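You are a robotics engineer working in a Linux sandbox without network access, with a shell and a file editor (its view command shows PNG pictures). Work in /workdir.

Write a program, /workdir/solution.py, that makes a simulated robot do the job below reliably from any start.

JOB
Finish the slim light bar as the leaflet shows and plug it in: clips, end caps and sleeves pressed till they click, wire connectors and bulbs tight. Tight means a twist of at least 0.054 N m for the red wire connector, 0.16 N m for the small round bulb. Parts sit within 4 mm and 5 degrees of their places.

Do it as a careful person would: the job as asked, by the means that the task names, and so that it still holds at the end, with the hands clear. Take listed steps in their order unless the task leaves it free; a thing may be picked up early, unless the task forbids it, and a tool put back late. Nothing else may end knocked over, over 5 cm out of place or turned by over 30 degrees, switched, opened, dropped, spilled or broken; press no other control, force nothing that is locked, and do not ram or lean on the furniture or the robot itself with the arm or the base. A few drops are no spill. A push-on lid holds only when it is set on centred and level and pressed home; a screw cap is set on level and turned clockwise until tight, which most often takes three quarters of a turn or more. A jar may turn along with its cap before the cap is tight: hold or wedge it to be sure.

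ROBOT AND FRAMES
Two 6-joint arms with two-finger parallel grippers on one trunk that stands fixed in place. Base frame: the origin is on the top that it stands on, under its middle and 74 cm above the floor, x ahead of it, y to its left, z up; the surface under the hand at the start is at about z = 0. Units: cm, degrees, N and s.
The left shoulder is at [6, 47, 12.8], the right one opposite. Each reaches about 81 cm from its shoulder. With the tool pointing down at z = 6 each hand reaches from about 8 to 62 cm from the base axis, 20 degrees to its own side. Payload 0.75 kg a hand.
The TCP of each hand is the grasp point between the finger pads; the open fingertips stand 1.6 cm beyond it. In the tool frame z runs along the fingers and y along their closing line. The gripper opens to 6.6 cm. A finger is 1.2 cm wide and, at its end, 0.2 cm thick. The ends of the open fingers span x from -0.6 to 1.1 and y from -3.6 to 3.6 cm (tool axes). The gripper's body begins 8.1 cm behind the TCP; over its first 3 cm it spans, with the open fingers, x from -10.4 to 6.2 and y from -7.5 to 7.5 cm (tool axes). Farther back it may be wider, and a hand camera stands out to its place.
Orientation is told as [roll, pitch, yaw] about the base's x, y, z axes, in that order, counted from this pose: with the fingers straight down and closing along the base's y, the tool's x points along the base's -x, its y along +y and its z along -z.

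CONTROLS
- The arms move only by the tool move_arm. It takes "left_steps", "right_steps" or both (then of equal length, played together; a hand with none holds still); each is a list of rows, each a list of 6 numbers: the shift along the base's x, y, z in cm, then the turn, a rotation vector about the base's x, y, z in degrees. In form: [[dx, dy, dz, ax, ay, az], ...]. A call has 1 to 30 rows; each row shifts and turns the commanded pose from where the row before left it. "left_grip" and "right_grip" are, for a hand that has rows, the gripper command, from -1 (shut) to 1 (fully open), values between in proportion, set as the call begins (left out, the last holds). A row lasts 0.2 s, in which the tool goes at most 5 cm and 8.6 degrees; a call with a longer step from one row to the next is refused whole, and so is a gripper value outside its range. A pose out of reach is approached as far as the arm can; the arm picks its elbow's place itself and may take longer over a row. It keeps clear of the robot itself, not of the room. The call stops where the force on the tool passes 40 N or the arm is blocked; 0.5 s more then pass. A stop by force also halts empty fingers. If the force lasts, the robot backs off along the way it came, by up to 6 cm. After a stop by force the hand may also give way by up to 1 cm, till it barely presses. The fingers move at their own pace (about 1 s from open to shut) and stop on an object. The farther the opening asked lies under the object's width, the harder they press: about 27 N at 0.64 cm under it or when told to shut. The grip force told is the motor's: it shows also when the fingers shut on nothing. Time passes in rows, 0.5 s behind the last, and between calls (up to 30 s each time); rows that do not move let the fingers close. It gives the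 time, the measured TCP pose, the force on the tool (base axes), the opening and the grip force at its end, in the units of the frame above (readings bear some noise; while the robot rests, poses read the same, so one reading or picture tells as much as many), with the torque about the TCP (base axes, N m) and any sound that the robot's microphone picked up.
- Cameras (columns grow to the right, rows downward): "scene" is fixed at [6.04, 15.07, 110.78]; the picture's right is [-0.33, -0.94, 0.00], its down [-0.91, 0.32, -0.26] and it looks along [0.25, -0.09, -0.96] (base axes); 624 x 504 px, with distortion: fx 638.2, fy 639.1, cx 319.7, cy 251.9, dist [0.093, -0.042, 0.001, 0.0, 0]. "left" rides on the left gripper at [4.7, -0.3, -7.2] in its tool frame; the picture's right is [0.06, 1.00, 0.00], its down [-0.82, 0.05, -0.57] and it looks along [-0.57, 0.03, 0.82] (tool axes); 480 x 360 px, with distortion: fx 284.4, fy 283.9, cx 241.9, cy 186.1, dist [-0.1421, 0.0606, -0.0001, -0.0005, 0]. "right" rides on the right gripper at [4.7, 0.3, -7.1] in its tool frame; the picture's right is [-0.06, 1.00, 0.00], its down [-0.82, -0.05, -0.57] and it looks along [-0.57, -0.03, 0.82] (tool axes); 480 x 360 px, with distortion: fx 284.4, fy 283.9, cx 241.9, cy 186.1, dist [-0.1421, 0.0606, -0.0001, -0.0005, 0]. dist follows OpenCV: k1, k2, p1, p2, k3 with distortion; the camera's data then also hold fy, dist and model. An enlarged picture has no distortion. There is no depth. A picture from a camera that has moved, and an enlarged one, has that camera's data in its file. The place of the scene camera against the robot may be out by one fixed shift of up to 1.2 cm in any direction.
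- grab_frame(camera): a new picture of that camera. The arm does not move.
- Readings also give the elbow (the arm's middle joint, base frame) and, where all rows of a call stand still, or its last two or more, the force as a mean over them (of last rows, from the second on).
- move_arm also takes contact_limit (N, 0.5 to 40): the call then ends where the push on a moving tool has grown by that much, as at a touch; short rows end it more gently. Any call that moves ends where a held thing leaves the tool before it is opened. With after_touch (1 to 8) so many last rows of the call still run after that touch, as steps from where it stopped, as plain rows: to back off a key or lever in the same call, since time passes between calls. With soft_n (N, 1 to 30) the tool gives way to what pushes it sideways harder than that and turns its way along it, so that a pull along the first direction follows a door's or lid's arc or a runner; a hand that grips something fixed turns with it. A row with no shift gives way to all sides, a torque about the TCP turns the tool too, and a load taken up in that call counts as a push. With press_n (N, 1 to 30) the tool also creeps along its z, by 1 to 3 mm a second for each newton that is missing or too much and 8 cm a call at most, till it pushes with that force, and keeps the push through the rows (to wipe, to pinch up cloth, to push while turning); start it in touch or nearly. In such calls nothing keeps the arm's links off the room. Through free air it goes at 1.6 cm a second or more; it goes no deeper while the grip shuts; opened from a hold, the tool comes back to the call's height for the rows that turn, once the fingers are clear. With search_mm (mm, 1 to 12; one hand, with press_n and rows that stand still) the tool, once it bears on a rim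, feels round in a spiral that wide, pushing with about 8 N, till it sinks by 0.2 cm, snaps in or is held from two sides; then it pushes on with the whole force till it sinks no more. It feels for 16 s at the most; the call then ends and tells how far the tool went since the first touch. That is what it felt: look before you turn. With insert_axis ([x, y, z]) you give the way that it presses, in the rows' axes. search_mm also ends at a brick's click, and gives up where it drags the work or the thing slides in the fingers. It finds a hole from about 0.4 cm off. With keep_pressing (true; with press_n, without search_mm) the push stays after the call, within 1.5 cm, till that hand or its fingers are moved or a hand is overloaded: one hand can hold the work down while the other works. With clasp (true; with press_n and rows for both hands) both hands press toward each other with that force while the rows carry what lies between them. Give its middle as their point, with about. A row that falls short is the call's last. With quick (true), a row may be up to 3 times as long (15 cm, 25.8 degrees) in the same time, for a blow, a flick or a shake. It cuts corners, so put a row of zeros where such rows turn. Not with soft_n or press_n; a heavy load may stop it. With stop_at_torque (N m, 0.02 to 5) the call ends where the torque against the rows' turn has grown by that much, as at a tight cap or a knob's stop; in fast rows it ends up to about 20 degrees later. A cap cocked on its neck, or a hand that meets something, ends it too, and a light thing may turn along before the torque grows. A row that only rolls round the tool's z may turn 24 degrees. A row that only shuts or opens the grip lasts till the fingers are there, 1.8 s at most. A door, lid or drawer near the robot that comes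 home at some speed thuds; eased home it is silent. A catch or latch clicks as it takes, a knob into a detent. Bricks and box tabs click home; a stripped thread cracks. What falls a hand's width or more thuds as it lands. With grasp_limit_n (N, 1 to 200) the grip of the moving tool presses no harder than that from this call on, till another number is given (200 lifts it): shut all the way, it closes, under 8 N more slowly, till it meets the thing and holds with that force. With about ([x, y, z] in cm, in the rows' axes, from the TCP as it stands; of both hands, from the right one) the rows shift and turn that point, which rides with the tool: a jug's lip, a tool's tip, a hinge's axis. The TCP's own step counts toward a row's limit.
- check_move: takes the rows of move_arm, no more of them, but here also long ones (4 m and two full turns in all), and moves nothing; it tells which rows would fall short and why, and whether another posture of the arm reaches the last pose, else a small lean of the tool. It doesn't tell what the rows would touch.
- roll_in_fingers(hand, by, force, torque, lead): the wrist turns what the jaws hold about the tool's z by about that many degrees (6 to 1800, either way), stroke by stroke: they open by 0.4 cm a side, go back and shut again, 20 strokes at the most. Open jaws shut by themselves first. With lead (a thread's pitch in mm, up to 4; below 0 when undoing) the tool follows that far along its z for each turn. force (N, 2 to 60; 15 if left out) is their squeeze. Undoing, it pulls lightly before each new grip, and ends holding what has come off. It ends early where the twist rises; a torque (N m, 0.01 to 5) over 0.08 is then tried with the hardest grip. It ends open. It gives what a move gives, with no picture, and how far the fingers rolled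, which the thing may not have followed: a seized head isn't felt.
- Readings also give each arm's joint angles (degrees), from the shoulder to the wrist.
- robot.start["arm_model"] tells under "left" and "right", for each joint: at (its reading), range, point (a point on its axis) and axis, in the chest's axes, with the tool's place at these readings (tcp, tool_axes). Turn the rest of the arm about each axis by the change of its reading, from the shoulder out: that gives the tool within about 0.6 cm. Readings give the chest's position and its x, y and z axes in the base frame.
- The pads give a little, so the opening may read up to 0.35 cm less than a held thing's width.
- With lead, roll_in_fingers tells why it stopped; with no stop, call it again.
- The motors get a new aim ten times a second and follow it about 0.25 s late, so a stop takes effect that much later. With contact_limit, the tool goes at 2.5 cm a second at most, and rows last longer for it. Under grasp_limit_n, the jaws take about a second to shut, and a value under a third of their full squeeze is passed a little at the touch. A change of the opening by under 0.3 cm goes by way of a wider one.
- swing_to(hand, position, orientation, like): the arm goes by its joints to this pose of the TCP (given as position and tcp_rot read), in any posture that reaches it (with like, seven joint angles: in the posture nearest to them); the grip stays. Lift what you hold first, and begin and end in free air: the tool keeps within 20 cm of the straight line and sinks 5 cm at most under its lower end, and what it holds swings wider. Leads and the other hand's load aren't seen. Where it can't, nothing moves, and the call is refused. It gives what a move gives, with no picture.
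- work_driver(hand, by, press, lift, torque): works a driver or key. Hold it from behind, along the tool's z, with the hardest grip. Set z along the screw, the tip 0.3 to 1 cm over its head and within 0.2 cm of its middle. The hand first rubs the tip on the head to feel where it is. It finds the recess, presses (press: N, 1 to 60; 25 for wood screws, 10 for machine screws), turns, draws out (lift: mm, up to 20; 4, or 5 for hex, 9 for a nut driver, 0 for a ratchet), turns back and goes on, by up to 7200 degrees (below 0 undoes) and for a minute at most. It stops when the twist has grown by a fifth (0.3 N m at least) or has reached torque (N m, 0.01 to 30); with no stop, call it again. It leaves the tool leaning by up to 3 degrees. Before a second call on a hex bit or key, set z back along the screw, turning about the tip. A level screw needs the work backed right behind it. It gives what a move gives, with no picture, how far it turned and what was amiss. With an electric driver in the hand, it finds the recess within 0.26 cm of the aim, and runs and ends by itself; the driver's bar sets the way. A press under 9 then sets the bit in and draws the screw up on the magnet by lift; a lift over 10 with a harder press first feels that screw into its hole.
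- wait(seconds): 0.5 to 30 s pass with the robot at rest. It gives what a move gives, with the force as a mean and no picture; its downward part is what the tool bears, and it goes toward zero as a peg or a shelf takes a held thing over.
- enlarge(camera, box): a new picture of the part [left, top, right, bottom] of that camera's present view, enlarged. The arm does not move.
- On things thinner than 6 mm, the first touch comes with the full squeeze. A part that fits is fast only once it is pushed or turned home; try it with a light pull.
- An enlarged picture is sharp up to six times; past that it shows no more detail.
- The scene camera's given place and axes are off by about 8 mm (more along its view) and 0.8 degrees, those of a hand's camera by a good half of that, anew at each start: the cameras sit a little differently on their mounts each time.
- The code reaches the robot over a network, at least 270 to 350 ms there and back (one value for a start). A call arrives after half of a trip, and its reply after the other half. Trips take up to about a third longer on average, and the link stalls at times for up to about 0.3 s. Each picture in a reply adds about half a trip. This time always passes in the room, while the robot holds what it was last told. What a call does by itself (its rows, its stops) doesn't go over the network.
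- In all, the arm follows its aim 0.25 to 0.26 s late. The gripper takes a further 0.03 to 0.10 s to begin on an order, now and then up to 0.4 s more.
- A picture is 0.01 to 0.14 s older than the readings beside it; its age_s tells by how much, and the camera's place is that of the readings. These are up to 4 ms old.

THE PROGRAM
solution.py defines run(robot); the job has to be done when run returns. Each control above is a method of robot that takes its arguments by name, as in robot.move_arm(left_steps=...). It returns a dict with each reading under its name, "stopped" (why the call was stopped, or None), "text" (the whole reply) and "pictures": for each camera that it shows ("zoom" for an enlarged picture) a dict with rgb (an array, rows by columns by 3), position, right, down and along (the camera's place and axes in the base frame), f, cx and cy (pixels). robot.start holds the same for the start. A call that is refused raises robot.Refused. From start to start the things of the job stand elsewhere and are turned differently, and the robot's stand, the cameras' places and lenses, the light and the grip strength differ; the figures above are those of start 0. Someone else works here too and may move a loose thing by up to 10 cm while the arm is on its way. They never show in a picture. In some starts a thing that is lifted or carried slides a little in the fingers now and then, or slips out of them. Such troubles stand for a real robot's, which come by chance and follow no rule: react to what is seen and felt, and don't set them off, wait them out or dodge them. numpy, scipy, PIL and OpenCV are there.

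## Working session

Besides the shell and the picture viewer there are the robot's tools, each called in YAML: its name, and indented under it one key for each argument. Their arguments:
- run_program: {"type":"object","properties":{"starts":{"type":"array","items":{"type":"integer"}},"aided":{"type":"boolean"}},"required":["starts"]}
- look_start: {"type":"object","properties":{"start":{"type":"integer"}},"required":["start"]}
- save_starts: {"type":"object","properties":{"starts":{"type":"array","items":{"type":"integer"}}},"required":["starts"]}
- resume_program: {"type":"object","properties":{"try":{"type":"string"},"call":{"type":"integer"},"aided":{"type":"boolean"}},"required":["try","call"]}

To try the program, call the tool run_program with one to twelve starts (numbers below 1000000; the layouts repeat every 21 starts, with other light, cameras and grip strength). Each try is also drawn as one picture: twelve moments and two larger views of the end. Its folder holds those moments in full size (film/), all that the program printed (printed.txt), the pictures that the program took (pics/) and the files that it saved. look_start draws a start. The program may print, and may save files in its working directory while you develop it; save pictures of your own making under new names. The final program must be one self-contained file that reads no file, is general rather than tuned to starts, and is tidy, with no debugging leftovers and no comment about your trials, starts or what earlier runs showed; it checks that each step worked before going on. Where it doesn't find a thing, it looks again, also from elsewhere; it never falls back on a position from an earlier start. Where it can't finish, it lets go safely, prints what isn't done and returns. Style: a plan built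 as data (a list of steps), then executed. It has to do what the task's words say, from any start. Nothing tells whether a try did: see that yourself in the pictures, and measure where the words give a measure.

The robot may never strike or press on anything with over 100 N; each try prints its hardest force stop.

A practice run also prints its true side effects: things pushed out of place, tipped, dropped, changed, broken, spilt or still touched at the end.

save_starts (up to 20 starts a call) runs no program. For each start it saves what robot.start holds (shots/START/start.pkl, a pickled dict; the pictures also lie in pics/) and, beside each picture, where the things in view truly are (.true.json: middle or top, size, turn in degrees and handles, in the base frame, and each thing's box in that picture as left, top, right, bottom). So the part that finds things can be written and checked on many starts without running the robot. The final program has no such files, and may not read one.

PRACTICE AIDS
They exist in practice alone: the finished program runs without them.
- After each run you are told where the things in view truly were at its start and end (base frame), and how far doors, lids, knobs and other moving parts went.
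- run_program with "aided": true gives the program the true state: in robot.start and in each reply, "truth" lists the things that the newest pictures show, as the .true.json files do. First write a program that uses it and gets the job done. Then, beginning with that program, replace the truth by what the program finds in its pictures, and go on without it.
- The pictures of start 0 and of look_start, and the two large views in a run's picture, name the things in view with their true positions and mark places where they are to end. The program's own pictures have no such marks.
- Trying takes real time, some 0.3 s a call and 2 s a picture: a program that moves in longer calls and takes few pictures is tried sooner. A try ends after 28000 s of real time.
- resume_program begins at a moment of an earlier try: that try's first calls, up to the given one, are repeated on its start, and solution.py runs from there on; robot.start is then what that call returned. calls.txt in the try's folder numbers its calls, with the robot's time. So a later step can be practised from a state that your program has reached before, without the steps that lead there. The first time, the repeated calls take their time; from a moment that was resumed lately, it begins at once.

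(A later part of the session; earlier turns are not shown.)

```bash
cd /workdir/dev; cat 60_table.py 65_grasp.py
```

```text
# ---------------------------------------------------------------- what stands on the table

@dataclass(eq=False)
class Part:
    kind: Kind
    frame: np.ndarray
    trust: float  # how well its last picture bore it out, from 0 to 1
    state: str = "loose"  # or "held", or "fitted"

    @property
    def middle(self):
        return carry(self.frame, self.kind.middle)

    @property
    def model(self):
        return moved(self.kind.model, self.frame)


def disc(radius):
    return cv2.getStructuringElement(cv2.MORPH_ELLIPSE, (2 * round(radius) + 1,) * 2)


class Relief:
    """The height of things on the table, and the same widened by some margins."""
    CELL, CORNER, SHAPE = 0.2, np.array([-60, -80]), (600, 800)

    def __init__(self, model):
        self.maps = {0: np.zeros(self.SHAPE, np.float32)}
        bodies = [carry(frame, solid.corners) for solid, frame in model if isinstance(solid, Solid)]
        for corners in sorted(bodies, key=lambda corners: corners[:, 2].max()):
            cells = ((corners[:, 1::-1] - self.CORNER[::-1]) / self.CELL).round().astype(np.int32)
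            cv2.fillConvexPoly(self.maps[0], cv2.convexHull(cells), float(corners[:, 2].max()))

    def height(self, points, margin=0):
        if margin not in self.maps:
            self.maps[margin] = cv2.dilate(self.maps[0], disc(margin / self.CELL))
        cells = np.clip(((points[..., :2] - self.CORNER) / self.CELL).round().astype(int), 0, np.subtract(self.SHAPE, 1))
        return self.maps[margin][cells[..., 0], cells[..., 1]]

    def headroom(self, points, margin=0):
        return float((points[..., 2] - self.height(points, margin)).min())


class Table:
    """All that is known to stand on the table, in the bar's frame."""
    CELL = 0.4

    def __init__(self, base, shoulders):
        self.base = base  # the robot's base
        feet = [Round(x, y, z, radius, weight=0) for x, y, _ in shoulders for z, radius in (((0, 2.5), 11.5), ((0, 16), 8.5))]
        self.robot = placed(feet + [Round(0, 0, (0, 8), 6, weight=0), Round(0, 0, (0, 90), 3, weight=0)], base)
        self.leaflet = []
        self.parts = []
        self.floors = Relief(placed([BOARD[0], FRAME[0]]))
        xs, ys = np.arange(-4, 76, self.CELL), np.arange(-62, 62, self.CELL)
        self.grid = np.dstack(np.meshgrid(xs, ys, indexing="ij")) + base[:2, 3]
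        self.ground = self.floors.height(self.grid)
        self.clutter = np.zeros(self.ground.shape, bool)

    def of(self, kind, state):
        return [part for part in self.parts if part.kind is kind and part.state == state]

    def things(self, without=()):
        """A model of everything but the bar and its board."""
        parts = [part for part in self.parts if part.state != "held" and part not in without]
        return self.robot + self.leaflet + [item for part in parts for item in part.model]

    def model(self, without=()):
        return placed(BOARD + FRAME + CHANNEL) + self.things(without)

    def find_leaflet(self, pictures):
        sights = [(picture, picture.camera) for picture in pictures]
        fits = [fit_model(sights, LEAFLET, pose((19, y, 0)), np.diag([1.2, 2.5, 0.01, 0.01, 0.3, 2]), count=1)
                for y in range(-16, 17, 8)]
        self.leaflet = placed(LEAFLET_ROOM, max(fits, key=lambda fit: fit.quality).frame)

    def vote(self, pictures, colour, level, others=()):
        """For each cell of the table, how far the pictures agree on this colour at this height over it."""
        total, weight = 0, 0.25
        for picture in pictures:
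            free = ~picture.covered(others, inverse(picture.camera), 1)
            found, seen = from_above(picture, np.dstack([picture.colour(colour), free]), self.grid, self.ground + level)
            near = seen * found[..., 1] * 15 / np.linalg.norm(self.grid - picture.camera[:2, 3], axis=2).clip(15)
            total, weight = total + near * found[..., 0], weight + near
        return np.float32(total / weight)

    def find_clutter(self, pictures):
        """Big patches that are not bare table: a cloth, the floor beyond the edge."""
        covered = np.uint8((self.vote(pictures, "bare", 0) < 0.2) & (self.ground == 0))
        self.clutter = cv2.dilate(cv2.erode(covered, disc(4.5 / self.CELL)), disc(5.5 / self.CELL)) > 0

    def likely_spots(self, kind, pictures, others, count):
        """Where the pictures agree on a patch of the part's colour and size, as (x, y, yaw)."""
        share = self.vote(pictures, kind.colour, carry(kind.resting(0, 0, 0), kind.middle)[2], others) * ~self.clutter
        half = np.array({COVER: (2.9, 23.2), BULB: (2.3, 2.3), SLEEVE: (2.9, 2.9), CAP: (1.6, 1.6)}.get(kind, (0.8, 0.8)))
        reach = np.arange(-round((half.max() + 3) / self.CELL), round((half.max() + 3) / self.CELL) + 1) * self.CELL
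        around = np.dstack(np.meshgrid(reach, reach, indexing="ij"))
        yaws = np.arange(-90, 90, 3) if kind is COVER else [0]
        scores = []
        for yaw in yaws:
            outside = ((np.abs(around @ turn_z(yaw)[:2, :2]) - half).max(2) if kind is COVER
                       else np.linalg.norm(around, axis=2) - half[0])
            inner = (outside <= 0) & (outside > (-1.1 if kind is SLEEVE else -9))
            rim = (outside > 1) & (outside < 2.5) | (outside < -1.7) & (kind is SLEEVE)
            scores.append(cv2.filter2D(share, -1, inner / inner.sum() - rim / rim.sum(), borderType=cv2.BORDER_CONSTANT))
        score, yaw = np.max(scores, 0), np.take(yaws, np.argmax(scores, 0))
        spots = []
        while len(spots) < count and score.max() > 0.05:
            best = np.unravel_index(score.argmax(), score.shape)
            spots.append((*self.grid[best], yaw[best]))
            score[np.linalg.norm(self.grid - self.grid[best], axis=2) < half[0] + 1.6] = 0
        return spots

    def leeway(self, kind, frame, shift, spin):
        """A basis for how a part may lie off this resting pose: more if it lies across an edge."""
        points = carry(frame, kind.points)
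        foot = points[points[:, 2] < points[:, 2].min() + 1]
        step = self.floors.height(foot, 0.4).max() > self.floors.height(foot).min()
        lying = kind.turns == 0 and frame[2, 2] < 0.7
        tilt = 9 if step else 5 if lying else 0.6
        tilts = (min(tilt, 1.5), tilt) if kind is COVER else (tilt, tilt)
        spread = np.diag([shift, shift, 0.3 if step else 0.07, *tilts, spin if kind.turns or lying else 0.01])
        return adjoint(inverse(frame) @ pose(carry(frame, kind.middle))) @ spread

    def judge(self, kind, pictures, others, guess, shift=0.4, spin=8):
        """Fits a part near the guess. Gives it with how far it is to be believed."""
        place = carry(guess, kind.middle)
        others = [(solid, frame) for solid, frame in others
                  if length(carry(frame, solid.centre) - place) < (solid.radius or 0) + kind.radius + 12]
        fit = fit_model([(picture, picture.camera) for picture in pictures], kind.model, guess,
                        self.leeway(kind, guess, shift, spin), others, count=1)
        inside, spill, area = 0, 0, 5
        for picture in pictures:
            in_camera = inverse(picture.camera)
            free = (picture.clear() > 0) & ~picture.covered(others, in_camera, 1)
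            around = round(1.5 * picture.focus[0] / length(picture.camera[:3, 3] - place))
            own, near, far = (picture.covered(kind.model, in_camera @ fit.frame, margin) & free for margin in (0, 2, around))
            colour = picture.colour(kind.colour)
            inside, spill, area = inside + colour[own].sum(), spill + colour[far & ~near].sum(), area + own.sum()
        match = min(inside / area / (0.3 if kind is SLEEVE else 0.6), 1) ** 0.5 * (1 - min(0.7 * spill / area, 0.5))
        return Part(kind, fit.frame, fit.quality * match * fit.support / (fit.support + 3) - 0.003 * fit.strain ** 2)

    def identify(self, kind, pictures, others, spot):
        """The best fit of a part near this spot, over all its ways to lie."""
        place = np.array([*spot[:2], float(self.floors.height(np.array(spot[:2])))])
        pictures = sorted((p for p in pictures if p.sees(place + kind.middle, others) or kind is COVER),
                          key=lambda p: length(p.camera[:3, 3] - place))[:6 if kind is COVER else 3]
        parts = []
        for rest, rotation in enumerate(kind.rests):
            upright = turn(rotation)[2, 2] ** 2 > 0.9
            yaws = [spot[2]] if kind is COVER else [0] if upright and not kind.turns else range(0, 180 if upright else 360, 20)
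            guesses = [slide(pictures, kind, kind.resting(*place, yaw, rest)) for yaw in yaws]
            for _, guess in sorted(guesses, key=lambda item: -item[0])[:2 if upright else 3]:
                parts.append(self.judge(kind, pictures, others, guess, spin=2 if kind is COVER else 8))
                parts[-1].trust -= 0.02 if rest else 0
        self.last_all = parts
        return max(parts, key=lambda part: part.trust)

    def find(self, kind, pictures):
        """Adds the parts of this kind that are not known yet, as far as the pictures show them."""
        wanted = kind.count - sum(part.kind is kind for part in self.parts)
        others, found = self.model()[1:], []
        for spot in self.likely_spots(kind, pictures, others, wanted + 4):
            if sum(part.trust > 0.55 for part in found) < wanted:
                part = self.identify(kind, pictures, others, spot)
                if all(length(part.middle - other.middle) > min(kind.radius, 3) for other in found):
                    found.append(part)
        found.sort(key=lambda part: -part.trust)
        self.last = found
        self.parts += [part for part in found[:wanted] if part.trust > 0.4]


def slide(pictures, kind, guess):
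    """Slides a part over the table to where its outline best meets the edges: the score and that pose."""
    steps = np.linspace(-1, 1, 11) * np.clip(0.6 * kind.radius, 0.8, 2.5)
    shifts = np.array(list(product(steps, steps)))
    score = np.zeros(len(shifts))
    for picture in pictures:
        in_camera = inverse(picture.camera) @ guess
        outline = Outline(picture, kind.model, in_camera, spacing=3)
        if len(outline.points):
            pixels, normals, rates = outline.linearised(in_camera, np.r_[guess[:2, :3].T, np.zeros((3, 2))])
            blur = int(np.clip(0.7 * np.abs(rates).max() * (steps[1] - steps[0]), 1, 5))
            found = sampled(picture.directions(blur), pixels + np.einsum("nik,hk->hni", rates, shifts))
            doubled = np.c_[normals[:, 0] ** 2 - normals[:, 1] ** 2, 2 * normals.prod(1)]
            score += np.einsum("hnk,nk,n->h", found, doubled, outline.weights) / (outline.weights.sum() + 10)
    return score.max(), shifted(guess, (*shifts[score.argmax()], 0))


# ---------------------------------------------------------------- choosing grasps and ways

def backed(tool, distance):
    return tool @ pose((0, 0, -distance))


def within_reach(arm, tool, bend=30):
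    """The pose, drawn toward the shoulder as far as the arm needs to reach it with its elbow bent."""
    inward = unit((carry(arm.calibration.base(), arm.linkage.shoulder) - tool[:3, 3]) * (1, 1, 0))
    for _ in range(60):
        if arm.joints(tool)[2] > bend:
            break
        tool = shifted(tool, 0.5 * inward)
    return tool


@dataclass
class Grasp:
    frame: np.ndarray  # the tool's pose in the part's frame
    width: float
    cost: float

    @property
    def opening(self):
        return round(min(self.width + 1.2, Arm.OPEN), 1)


def grasps(kind):
    """All ways to hold a part: leaning about the closing line, and less deep where the table is in the way."""
    for rank, (yaw, height, width, depth) in enumerate(kind.grips):
        for lean, back in product(range(-70, 71, 10), (0, 0.3, 0.6)):
            frame = pose((0, 0, height), turn_z(yaw) @ turn_y(lean) @ DOWN)
            yield Grasp(backed(frame, depth + back), width, 0.5 * rank + abs(lean) / 8 + 3 * back)


def spins(kind, frame, free=False):
    """The poses of a part that look like this one; if free, all its turns about its z."""
    return [frame @ pose(rotation=turn_z(yaw)) for yaw in range(0, 360, 15 if free or not kind.turns else 360 // kind.turns)]


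def effort(arm, relief, tool, gap, rise):
    """How awkward a pose is for the hand, which must also be able to rise from it; inf if it won't do."""
    tilt, roll = angle_between(tool[:3, 2], -Z), abs(math.degrees(math.asin(tool[2, 1])))
    if tilt > 65 or roll > 30:
        return math.inf
    cost = (tilt / 40) ** 2 + (roll / 10) ** 2
    for pose_, weight in ((tool, 1), (shifted(tool, rise * Z), 0.3)):
        q = arm.joints(pose_)
        if not arm.linkage.allows(q, 3):
            return math.inf
        cost += weight * ((max(55 - q[2], 0) / 12) ** 2 + abs(q[5]) / 300 + max(q[2] - 150, 0) / 10)
    points = carry(tool, hand_points(gap))
    for margin, penalty in ((1.2, 0), (0.6, 0.5), (0.3, 2), (0, 8)):
        if relief.headroom(points, margin) > 0.15:
            return cost + penalty
    return math.inf


def best_pose(arm, relief, grasp, frames, rise):
    """Of these poses of a part, the one that the hand holds most easily: (effort, pose)."""
    return min(((effort(arm, relief, frame @ grasp.frame, grasp.opening, rise), frame) for frame in frames),
               key=lambda item: item[0])


@dataclass
class Carry:
    """One arm takes a part from one pose to another."""
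    cost: float
    arm: Arm = None
    grasp: Grasp = None
    start: np.ndarray = None
    end: np.ndarray = None


def best_carry(arms, relief, kind, starts, ends, rise):
    best = Carry(math.inf)
    for grasp, arm in product(sorted(grasps(kind), key=lambda grasp: grasp.cost), arms):
        if grasp.cost < best.cost:
            taking, start = best_pose(arm, relief, grasp, starts, 3)
            if grasp.cost + taking < best.cost:
                giving, end = best_pose(arm, relief, grasp, ends, rise)
                best = min(best, Carry(grasp.cost + taking + giving, arm, grasp, start, end), key=lambda c: c.cost)
    return best


def eased(start, end, linkage):
    """Joint readings from one posture to another, gathering and losing speed gently."""
    distance = length(linkage.tool(end)[:3, 3] - linkage.tool(start)[:3, 3])
    count = int(max(np.abs(end - start).max() / 5.2, distance / 3)) + 2
    return [start + (end - start) * (0.5 - 0.5 * math.cos(math.pi * k / count)) for k in range(1, count + 1)]


def way_to(arm, relief, goal):
    """Joint readings that take the hand to the goal, rising as far as the things between need."""
    start, points, best = arm.tool, arm.points(), (-math.inf, None)
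    low = min(start[2, 3], goal[2, 3])
    for height in [-math.inf, *np.arange(low + 2, low + 24, 2)]:
        a, b = (end if height <= end[2, 3] else within_reach(arm, shifted(end, (height - end[2, 3]) * Z))
                for end in (start, goal))
        middle = eased(arm.joints(a), arm.joints(b), arm.linkage)
        ends = [arm.line(a, 2.5) if a is not start else [], arm.line(goal, 2.5, b) if b is not goal else []]
        room = min([relief.headroom(carry(arm.calibration.tool(q), points), 2) - 1.5 for q in middle]
                   + [relief.headroom(carry(arm.calibration.tool(q), points), 0.3) + 0.5 for q in ends[0][1:] + ends[1]])
        best = max(best, (room, ends[0] + middle + ends[1]), key=lambda item: item[0])
        if room > 0:
            break
    return best[1]
```

```bash
cd /workdir/dev; cat 70_job.py devrun.py e7.py mk.sh dv.py plot.py
```

```text
# ---------------------------------------------------------------- looking, picking up and putting down

BAR = placed(BOARD + FRAME + CHANNEL)
VIEWS = [(44, 32, 34, 60), (40, 32, 30, 30), (40, 24, 34, 0), (36, 20, 34, -135), (36, 20, 30, -165), (32, 24, 34, -180)]
PARK = (20, 45, 24, 0)


def view_pose(arm, x, y, z, yaw):
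    """A pose with the fingers down, in the robot's base; mirrored for the right arm."""
    return pose((x, arm.sign * y, z), turn_z(arm.sign * yaw) @ DOWN)


class Worker:
    def __init__(self, robot):
        self.arms = [Arm(robot, side) for side in ("left", "right")]
        self.table = None
        self.pictures = []

    def swing(self, arm, view):
        arm.follow(eased(arm.q, arm.linkage.joints(view_pose(arm, *view)), arm.linkage))

    def survey(self):
        """Looks over the table with both hands, finds the bar and learns where each hand truly is."""
        sets = {}
        self.swing(self.arms[0], PARK)
        for arm in self.arms[::-1]:
            sets[arm] = []
            for view in VIEWS:
                self.swing(arm, view)
                sets[arm].append(arm.look())
            if arm is self.arms[1]:
                self.swing(arm, PARK)
        self.pictures = [picture for pictures in sets.values() for picture in pictures]
        base = inverse(rough_bar(self.pictures))
        for arm, pictures in sets.items():
            self.calibrate(arm, pictures, base)
        self.table = Table(self.arms[0].calibration.base(), [arm.linkage.shoulder for arm in self.arms])
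        self.table.find_leaflet(self.pictures)
        self.table.find_clutter(self.pictures)
        for kind in KINDS:
            self.table.find(kind, self.pictures)

    def calibrate(self, arm, pictures, base):
        known = arm.calibration = Calibration(arm.linkage, arm.told_mount, base)
        known.learn(None, fit_model([(picture, known.mount()) for picture in pictures], finger_outline(arm.gap),
                                    np.eye(4), known.doubt(None)))
        for picture in pictures:
            picture.screens = moved(fingers(arm.gap), inverse(known.mount()))
        for picture in sorted(pictures, key=lambda p: -Outline(p, BAR, inverse(known.camera(p.q))).weights.sum()):
            fit = fit_model([(picture, known.camera(picture.q))], BAR, np.eye(4), known.doubt(picture.q))
            LOG("   bar %.2f/%.0f/%.1f" % (fit.quality, fit.support, fit.strain))
            if fit.quality > 0.5 and fit.support > 40 and (fit.strain < 2.5 or len(known.records) < 3):
                known.learn(picture.q, fit)
        if len(known.records) < 3:
            raise Trouble("the bar was not found")
        for picture in pictures:
            picture.camera = known.camera(picture.q)
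        arm.tints = surface_tints(pictures)
        for picture in pictures:
            picture.tints = arm.tints

    def observe(self, arm):
        """A picture. What it shows of the bar goes into the calibration and sets the camera's pose."""
        picture = arm.look()
        known, things = arm.calibration, self.table.things()
        fit = fit_model([(picture, picture.camera)], BAR, np.eye(4), known.doubt(arm.q, (0.08, 0.25)), things, count=0)
        LOG("   bar %.2f/%.0f/%.1f" % (fit.quality, fit.support, fit.strain),
            step_to(inverse(fit.frame) @ arm.tool, arm.tool))
        if fit.quality > 0.45 and fit.support > 40:
            known.learn(arm.q, fit)
            picture.camera = known.camera(arm.q)
        return picture

    def travel(self, arm, goal, gap=None):
        for other in self.arms:
            parked = other.calibration.base() @ view_pose(other, *PARK)
            if other is not arm and length(other.tool[:3, 3] - parked[:3, 3]) > 8:
                other.follow(way_to(other, Relief(self.table.model()), parked))
        arm.follow(way_to(arm, Relief(self.table.model()), goal), gap=gap)

    def sight(self, arm, part, ways=True):
        """Finds the part anew in a close picture."""
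        picture = self.observe(arm)
        others = self.table.model([part])[1:]
        seen = self.table.judge(part.kind, [picture], others, part.frame)
        LOG("   sight %.2f" % seen.trust, step_to(seen.frame, part.frame), TRUTH(self, part, seen.frame))
        if seen.trust < 0.4:
            raise Trouble("lost sight of the " + part.kind.name)
        part.frame, part.trust = seen.frame, seen.trust

    def feel(self, arm, picture, spread=(0.12, 0.04, 0.12, 1, 2, 1)):
        """Measures how the part lies in the fingers."""
        kind = arm.part.kind
        picture.screens = moved(fingers(arm.gap), inverse(arm.calibration.mount()))
        basis = adjoint(inverse(arm.hold)) @ np.diag(spread)
        fit = fit_model([(picture, arm.calibration.mount())], kind.model, arm.hold, basis, count=0)
        LOG("   feel %.2f/%.0f/%.1f" % (fit.quality, fit.support, fit.strain), step_to(fit.frame, arm.hold),
            TRUTH(self, arm.part, arm.tool @ fit.frame))
        arm.hold = fit.frame

    def pick(self, part, plan):
        arm, grasp = plan.arm, plan.grasp
        part.frame = plan.start
        self.travel(arm, within_reach(arm, backed(part.frame @ grasp.frame, 8)), Arm.OPEN)
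        self.sight(arm, part)
        top = carry(part.frame, part.kind.points)[:, 2].max()
        tool = part.frame @ grasp.frame
        above = (top + 0.9 - carry(tool, FINGER[:4])[:, 2].min()) / -tool[2, 2]
        arm.follow(arm.line(backed(tool, above)))
        self.sight(arm, part)
        tool = part.frame @ grasp.frame
        arm.grip(grasp.opening)
        arm.approach(backed(tool, above - 0.7), tool[:3, 2], 0.15)
        arm.approach(backed(tool, 0.1), tool[:3, 2], 0.08)
        arm.grip(0)
        arm.hold = inverse(arm.tool) @ part.frame
        LOG("   gripped", arm.gap, arm.reply[arm.side + "_grasp_force"], step_to(tool, arm.tool))
        if not -0.45 < arm.gap - grasp.width < 0.25:
            raise Trouble("missed the " + part.kind.name)
        arm.part, part.state = part, "held"
        arm.hold = shifted(arm.hold, -carry(arm.hold, part.kind.middle)[1] * Y)
        arm.follow(arm.line(shifted(arm.tool, 3 * Z)))

    def poise(self, arm, goal, height):
        """Brings the held part to stand just so high over its place."""
        self.travel(arm, shifted(goal, (height + 2.5) * Z) @ inverse(arm.hold))
        self.feel(arm, self.observe(arm))
        arm.follow(arm.line(shifted(goal, (height + 0.9) * Z) @ inverse(arm.hold), 0.8))
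        self.feel(arm, self.observe(arm))
        arm.approach(shifted(goal, height * Z) @ inverse(arm.hold), -Z, 0.05, arm.hold[:3, 3])

    def release(self, arm, state, width):
        part = arm.part
        part.frame, part.state, arm.part = arm.tool @ arm.hold, state, None
        arm.grip(min(width + 0.9, Arm.OPEN))
        arm.follow(arm.line(backed(arm.tool, 4)))


# ---- development harness
import pickle, time, os, copy, io, sys
np.set_printoptions(precision=2, suppress=True, linewidth=200)
DEV={}
def LOG(*a):
    r=DEV.get('robot')
    if not r: return print(*a)
    if 'f' not in DEV: DEV['f']=open('log.txt','w')
    print('%d %.0fs'%(r.n,r.t),*a,file=DEV['f'],flush=True)
def TRUTH(w,part,frame):
    r=DEV['robot']
    if not r.truth: return ''
    if 'origin' not in DEV:
        p=[t for t in r.start['truth'] if 'plug' in t['name']]
        if not p: return ''
        DEV['origin']=np.array(p[0]['centre'][:2]+[0])+(12.2,31.4,0)
    tt=[t for t in r.truth if part.kind.name in t['name'] and 'centre' in t]
    if not tt: return 'no truth'
    c=carry(frame,(0,0,part.kind.points[:,2].max()/2))+DEV['origin']
    t=min(tt,key=lambda t:length(c-t['centre']))
    return 'true-est %s yaw %.1f/%.1f tilt %.1f/%.1f'%(t['centre']-c,t.get('yaw',0),heading(frame[:,0]),t.get('tilt',0),angle_between(frame[:3,2],Z))
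class Logged:
    def __init__(s, robot):
        s._r=robot; s.start=robot.start; s.Refused=robot.Refused; s.n=0; s.t=0; s.truth=robot.start.get('truth'); DEV['robot']=s
    def __getattr__(s, name):
        f=getattr(s._r,name)
        def call(**kw):
            r=f(**kw); s.n+=1; s.t=r.get('t',s.t)
            if 'truth' in r: s.truth=r['truth']
            odd={k:v for k,v in r.items() if not k.startswith(('left','right','chest')) and k not in('t','text','pictures','truth','taken') and v is not None}
            if odd: LOG('      >>',name,odd)
            return r
        return call
SHARED={k.name:k for k in KINDS}
class P(pickle.Pickler):
    def persistent_id(s,o):
        if isinstance(o,Kind): return o.name
        if isinstance(o,Logged): return 'robot'
        if isinstance(o,type) and o.__name__ in globals() and globals()[o.__name__] is o: return 'class '+o.__name__
class U(pickle.Unpickler):
    def persistent_load(s,i): return DEV.get('robot') if i=='robot' else globals()[i[6:]] if i.startswith('class ') else SHARED[i]
def checkpoint(w,name):
    r=DEV['robot']
    for p in w.pictures: p.fields={}
    with open('cp_%s.pkl'%name,'wb') as f: P(f).dump((w,r.n,DEV.get('origin')))
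    print('checkpoint',name,'call',r.n,'t',r.t)
def restore(path):
    w,n,o=U(open(path,'rb')).load(); r=DEV.get('robot')
    if o is not None: DEV['origin']=o
    if r:
        r.n=n
        for a in w.arms:
            if a.side+'_position' in r.start: a.take(r.start)
    return w
def say(r):
    return ' | '.join(l for l in r['text'].split('\n') if not l.startswith(('left_','right_','chest','t:','left joints','right joints')))
def run(robot):
    robot=Logged(robot); w=Worker(robot); w.survey(); checkpoint(w,'survey')
    part=w.table.of(CLIP,'loose')[0]; goal=pose((0,SEATS[0],PLATE_TOP))
    plan=best_carry(w.arms,Relief(w.table.model([part])),CLIP,spins(CLIP,part.frame),spins(CLIP,goal),2)
    LOG('plan',plan.cost,plan.arm.side,six_of(plan.grasp.frame))
    w.pick(part,plan); arm=plan.arm
    w.poise(arm,plan.end,0.65)
    checkpoint(w,'a')
    for k in range(6):
        m=step_to(plan.end,arm.tool@arm.hold); arm.nudge((m[0],m[1],-0.25)); LOG('down',step_to(arm.tool@arm.hold,plan.end),arm.force,say(arm.reply))
    for f in (10,20):
        r=arm.send([np.zeros(6)]*3,press_n=f,search_mm=3,insert_axis=[0,0,-1]); LOG('press',f,step_to(arm.tool@arm.hold,plan.end),arm.force,say(r))
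    arm.lose_aim(False); w.release(arm,'fitted',2.4); w.sight(arm,part)
#!/bin/bash
cd /workdir/dev; cat "$@" > ../solution.py; python3 -m py_compile ../solution.py && date
import os,glob,pickle,time,json,sys
os.environ['OMP_NUM_THREADS']='1';os.environ['OPENBLAS_NUM_THREADS']='1'
for _f in sorted(glob.glob('/workdir/dev/[0-9][0-9]_*.py')): exec(compile(open(_f).read(),_f,'exec'))
exec(compile(open("/workdir/dev/devrun.py").read(),"devrun.py","exec"))
from PIL import Image
np.set_printoptions(precision=2, suppress=True, linewidth=200)
def rpy(a): return Rotation.from_euler('xyz',a,degrees=True).as_matrix()@DOWN
def overlay(pic,items,scale=2,gamma=0.8):
    im=(255*(pic.rgb/255)**gamma).astype(np.uint8); im=cv2.resize(im,None,fx=scale,fy=scale,interpolation=cv2.INTER_CUBIC)
    for model,T,col in items:
        o=Outline(pic,model,T,spacing=3)
        for u,v in pic.project(carry(T,o.points)): cv2.circle(im,(int(((u+.5)*scale-.5)*16),int(((v+.5)*scale-.5)*16)),14,col,-1,cv2.LINE_AA,4)
    return im
def sheet(ims,cols,out='/workdir/pics/a.png',labels=None):
    h=max(i.shape[0] for i in ims);w=max(i.shape[1] for i in ims); rows=(len(ims)+cols-1)//cols
    W=np.zeros((h*rows,w*cols,3),np.uint8)
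    for k,i in enumerate(ims):
        i=np.ascontiguousarray(i.astype(np.uint8))
        if labels: cv2.putText(i,str(labels[k]),(4,16),0,0.5,(255,255,0),1,cv2.LINE_AA)
        W[k//cols*h:k//cols*h+i.shape[0],k%cols*w:k%cols*w+i.shape[1]]=i
    Image.fromarray(W).save(out)
import cv2,numpy as np
from PIL import Image
def panel(series,w=750,h=220,title=''):
    im=np.full((h,w,3),255,np.uint8); xs=np.concatenate([s[0] for s in series]); ys=np.concatenate([s[1] for s in series])
    x0,x1,y0,y1=xs.min(),xs.max(),ys.min(),ys.max()+1e-9
    f=lambda x,y:(int(40+(x-x0)/(x1-x0)*(w-50)),int(h-10-(y-y0)/(y1-y0)*(h-25)))
    st=10**np.floor(np.log10((y1-y0)/3)); st*=5 if (y1-y0)/st>25 else 2 if (y1-y0)/st>12 else 1
    for y in np.arange(np.ceil(y0/st)*st,y1,st): cv2.line(im,f(x0,y),f(x1,y),(220,220,220)); cv2.putText(im,'%.2f'%y,(0,f(x0,y)[1]+3),0,0.35,(0,0,0))
    for x,y,col,ln in series:
        for i in range(len(x)):
            cv2.circle(im,f(x[i],y[i]),2,col,-1)
            if ln and i: cv2.line(im,f(x[i-1],y[i-1]),f(x[i],y[i]),col,1,cv2.LINE_AA)
    cv2.putText(im,title,(60,12),0,0.45,(0,0,0)); return im
def show(rows): Image.fromarray(np.vstack([np.hstack(r) for r in rows])).save('/workdir/pics/a.png')
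```

View /workdir/start0/pics/000_scene.png

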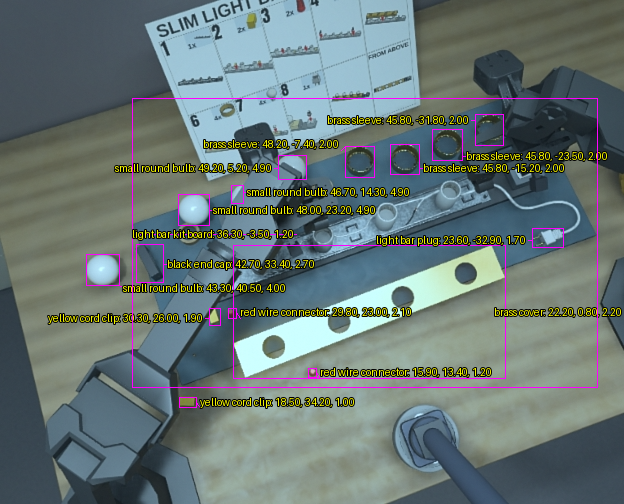

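```bash
cd /workdir/dev; cat e8.py; echo ------; cat p9.py; echo -----; cat t14.py | head -60; ls /workdir/runs; cat /workdir/runs/016_start0/log.txt | tail -50
```

```text
def run(robot):
    robot=Logged(robot); a=Arm(robot,'left'); L=a.linkage; rec=[]
    c=L.joints(pose((36,5,8),turn_z(-60)@DOWN)); a.follow(eased(a.q,c,L)); robot.wait(seconds=30); robot.wait(seconds=30)
    Rz=turn_z(c[0])
    def cmd(rows,tag):
        rows=[(np.reshape(r,(2,3))@Rz.T).ravel() for r in rows]+[np.zeros(6)]*2
        r=a.send(rows); rec.append((tag,robot.t,a.q.copy(),a.force.copy(),r['left_joint angles']))
    E=np.eye(6)
    for k in range(3): cmd([0*E[0]],'hold')
    for j,d,n in ((0,0.012,12),(4,0.05,12),(2,0.04,10)):
        for k in range(n): cmd([d*E[j]],'+%d'%j)
        for k in range(n): cmd([-d*E[j]],'-%d'%j)
    for k in range(8): cmd([E[5]*1,-E[5]*1],'roll')
    for k in range(8): cmd([E[2]*0.4,-E[2]*0.4],'zdither')
    for k in range(8): cmd([E[5]*4,-E[5]*4],'roll4')
    pickle.dump(rec,open('rec.pkl','wb'))
------
exec(open('dv.py').read())
from plot import *
R=pickle.load(open(f'../runs/{sys.argv[1]}/rec.pkl','rb'))
st=pickle.load(open('../shots/0/start.pkl','rb')); K=Linkage(st['arm_model']['left'],np.array(st['chest position']))
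t=np.arange(len(R)); q=np.array([r[2] for r in R]); ja=np.array([r[4] for r in R])[:,[0,1,3,4,5,6]]*(-1,1,1,-1,1,-1)
Jw=np.column_stack([(K.chain(q[0]+s)[1]-K.chain(q[0])[1])*1e3 for s in np.eye(6)[:3]*1e-3])*0.01*180/np.pi
tau=np.array([-Jw.T@r[3] for r in R]); T=np.array([(step_to(K.tool(x),K.tool(q[0])).reshape(2,3)@turn_z(q[0,0])).ravel() for x in q])
marks=np.array([i for i in range(1,len(R)) if R[i][0]!=R[i-1][0]]); m=lambda y:(marks,0*marks+y,(0,160,0),0)
show([[panel([(t,q[:,j]-q[0,j],(255,170,170),1),(t,ja[:,j]-ja[0,j],(255,0,0),1),m(0)],title='j%d'%j,w=750,h=180),panel([(t,tau[:,j],(0,0,0),1),m(0)],w=750,h=180,title='tau') if j<3 else panel([(t,T[:,j-3],(0,0,0),1),m(0)],w=750,h=180,title='rtz'[j-3])] for j in range(6)])
-----
exec(open('dv.py').read())
rows=pickle.load(open('lag.pkl','rb'))
st=pickle.load(open('../shots/0/start.pkl','rb')); K=Linkage(st['arm_model']['left'],np.array(st['chest position']))
nk=rows[-1]['k']+1; Wt=1/np.array([.1,.1,.15,.45,.45,.3])
def fit(feat,sel,name):
    A=[];y=[]
    for r in filter(sel,rows):
        J=K.slopes(r['q']); 
        if r['k']%2: pass
        F=feat(r); M=np.zeros((6,len(F)+3*nk))
        for i,(j,v) in enumerate(F): M[:,i]=J[:,j]*v
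        M[:3,len(F)+3*r['k']:len(F)+3*r['k']+3]=-np.eye(3)
        A.append(M*Wt[:,None]); y.append(J@r['lag']*Wt)
    A=np.vstack(A);y=np.concatenate(y); x=np.linalg.lstsq(A,y,rcond=None)[0]; res=(y-A@x).reshape(-1,6)/Wt
    print(name,len(res),[(j,round(float(v),2)) for (j,_),v in zip(F,x)],'res',res.std(0)); print(x[len(F):].reshape(-1,3)[:4].ravel())
def S(r):
    q=r['q']; return np.sin(np.radians([q[1]+11.3,q[1]+q[2],q[1]+q[2]+q[4]]))
def f1(r):
    s=S(r); w=r['way']; return [(0,w[0]),(1,r['tau'][1]),(1,s[0]),(1,s[1]),(2,r['tau'][2]),(2,s[1]),(3,w[3]),(4,w[4]),(5,w[5]),(4,s[2]),(3,math.sin(math.radians(r["q"][5]))),(4,math.cos(math.radians(r["q"][5]))),(3,math.sin(math.radians(r["q"][3]))),(3,1),(4,1),(3,1-2*(r["k"]%2))]
def f2(r):
    s=S(r); w=r['way']; return [(0,w[0]),(1,w[1]),(1,w[1]*s[0]),(1,s[0]),(1,s[1]),(2,w[2]),(2,s[1]),(4,w[4]),(5,w[5]),(4,s[2]),(3,math.sin(math.radians(r["q"][5]))),(4,math.cos(math.radians(r["q"][5]))),(3,math.sin(math.radians(r["q"][3]))),(3,1),(4,1),(3,1-2*(r["k"]%2))]
fit(f1,lambda r:True,'tau'); fit(f2,lambda r:min(abs(r['d'][1:3]))>3,'way')
A=np.array([[r['way'][1],r['way'][1]*S(r)[0],S(r)[0],1,r['tau'][1]] for r in rows if abs(r['d'][1])>3]); print(np.linalg.lstsq(A[:,:4],A[:,4],rcond=None)[0])
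A=np.array([[r['way'][2],1,r['tau'][2]] for r in rows if abs(r['d'][2])>3]); print(np.linalg.lstsq(A[:,:2],A[:,2],rcond=None)[0])
002_start0
003_start0
004_start0
005_start12
005_start15
005_start16
005_start2
005_start6
005_start8
006_start0
006_start17
006_start3
006_start4
007_start0
007_start1
008_start0
009_start0
009_start16
009_start6
009_start9
010_start1
010_start11
010_start15
010_start16
010_start19
010_start5
010_start6
010_start9
011_start0
012_start0
013_start0
014_start0
015_start0
016_start0
017_start0
27 64s    bar 0.72/614/1.6
27 64s    bar 0.70/453/0.9
27 64s    bar 0.73/396/1.5
27 64s    bar 0.67/268/0.6
27 64s    bar 0.59/143/3.0
27 64s    bar 0.69/151/3.9
27 64s    bar 0.72/442/1.0
27 64s    bar 0.72/344/0.5
27 64s    bar 0.78/291/1.1
27 64s    bar 0.67/216/1.0
27 64s    bar 0.80/95/0.3
27 64s    bar 0.73/25/0.4
27 64s plan 3.0752297612670523 left [   0.      0.      2.6   127.28 -127.28   -0.  ]
28 95s    follow [ 0.3  -0.23 -0.24 -0.06 -0.53  0.02] [0.16 1.16 0.23]
29 95s    bar 0.78/471/0.8 [-0.01 -0.07  0.06  0.04 -0.04 -0.08]
29 95s    sight 0.73 [-0.03  0.02  0.   -0.06 -0.    1.3 ] true-est [ 0.02 -0.03  0.03] yaw -90.0/-179.6 tilt 0.0/0.1
30 98s    follow [ 0.29 -0.3   0.26 -0.67 -0.82  0.03] [0.16 0.99 0.18]
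31 98s    bar 0.79/154/1.0 [-0.02  0.04  0.06  0.07  0.13  0.07]
31 98s    sight 0.72 [-0.01 -0.01 -0.01 -0.18  0.01 -0.06] true-est [ 0.02 -0.02  0.04] yaw -90.0/-179.7 tilt 0.0/0.1
32 101s       approach [ 0.33 -0.35  0.  ] 0.44 [-0.98 -0.97 -0.08]
33 102s       approach [ 0.04 -0.13  0.  ] 0.32 [-0.39 -0.26 -0.07]
34 103s       approach [-0.03 -0.05  0.  ] 0.05 [-0.28 -0.16 -0.07]
34 103s       approach [-0.03 -0.05  0.  ] 1.00 [-0.28 -0.16 -0.07]
35 105s       approach [-0.2   0.15 -0.  ] 0.17 [-0.08  0.03 -0.05]
36 106s       approach [ 0.02 -0.03  0.  ] -0.07 [-0.27 -0.27 -0.04]
37 107s    gripped 2.29 27.0 [ 0.12 -0.07  0.12 -0.27 -0.17 -0.24]
38 109s    follow [ 0.44 -0.36  0.18 -0.92 -1.08 -0.07] [0.16 1.08 0.45]
39 116s    follow [ 0.18 -0.22  1.16 -1.4  -0.9   0.12] [0.15 0.56 0.35]
40 116s    bar 0.80/447/1.1 [ 0.03  0.01 -0.01 -0.2  -0.14 -0.09]
40 116s    feel 0.77/53/0.8 [-0.03 -0.01  0.06  0.26  0.39 -0.25] true-est [-0.01  0.06  0.09] yaw -90.0/-179.9 tilt 3.0/2.1
41 118s    follow [ 0.09 -0.25  1.18 -1.56 -0.63  0.05] [0.13 0.97 0.19]
42 118s    bar 0.76/358/1.0 [ 0.02 -0.02 -0.01 -0.22 -0.13 -0.  ]
42 118s    feel 0.75/48/0.6 [-0.01  0.01  0.04 -0.05  0.5  -0.15] true-est [-0.01  0.02  0.09] yaw -90.0/-179.9 tilt 2.0/2.1
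42 118s       approach [ 0.1  -0.31  0.  ] -0.32 [-2.03 -0.55 -0.11]
43 120s down [0.06 0.08 0.81 1.43 0.14 0.11] [-13.7  20.3  -4.4] 
44 121s down [0.07 0.05 0.83 1.33 0.14 0.11] [-5.8 10.7 -0.3] 
45 122s down [ 0.07 -0.01  0.85  1.23  0.04  0.1 ] [-13.   21.   -2.3] 
46 124s down [ 0.14 -0.21  0.71  0.83 -0.16 -0.  ] [ 6.7 -9.   4.8] 
47 125s       >> move_arm {'heard': 'snap'}
47 125s down [ 0.   -0.02 -0.12  1.03  0.05  0.08] [ 16.3 -23.7   8.5] heard: snap
48 126s down [-0.   -0.02 -0.13  0.93 -0.05  0.08] [ 14.8 -24.    8.8] 
49 133s       >> move_arm {'stopped': 'stopped in row 3 (left hand): the force on the tool passed its limit at 40 N (the readings are from after the stop); the commanded pose is now the measured one', 'the left tool went since the first touch': [0.01, -0.01, 0.0], 'stops so far': '1, the hardest at 40 N', 'stopped in row 3 (left hand)': 'the force on the tool passed its limit at 40 N (the readings are from after the stop); the commanded pose is now the measured one'}
49 133s press 10 [ 0.02 -0.04 -0.13  0.63 -0.05  0.17] [ 0.26 -0.35 11.86] the left tool went since the first touch: [0.01, -0.01, 0.0] | stops so far: 1, the hardest at 40 N | stopped in row 3 (left hand): the force on the tool passed its limit at 40 N (the readings are from after the stop); the commanded pose is now the measured one
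50 139s       >> move_arm {'stopped': 'stopped in row 3 (left hand): the force on the tool passed its limit at 40 N (the readings are from after the stop); the commanded pose is now the measured one', 'the left tool went since the first touch': [0.02, -0.02, -0.01], 'stops so far': '2, the hardest at 40 N', 'stopped in row 3 (left hand)': 'the force on the tool passed its limit at 40 N (the readings are from after the stop); the commanded pose is now the measured one'}
50 139s press 20 [ 0.03 -0.09 -0.14 -0.17 -0.45 -0.04] [-0.06 -0.27 11.46] the left tool went since the first touch: [0.02, -0.02, -0.01] | stops so far: 2, the hardest at 40 N | stopped in row 3 (left hand): the force on the tool passed its limit at 40 N (the readings are from after the stop); the commanded pose is now the measured one
51 141s       >> move_arm {'stops so far': '2, the hardest at 40 N'}
52 143s       >> move_arm {'stops so far': '2, the hardest at 40 N'}
52 143s    follow [ 0.02  0.03  0.49 -0.3  -0.4  -0.08] [0.13 1.03 0.21]
53 143s    bar 0.75/457/0.8 [-0.02 -0.    0.    0.08 -0.15 -0.06]
53 143s    sight -0.00 [-0.    0.02  0.    0.01  0.06  1.17] true-est [-0.03  0.06  0.16] yaw -90.0/-178.9 tilt 0.0/0.4
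```

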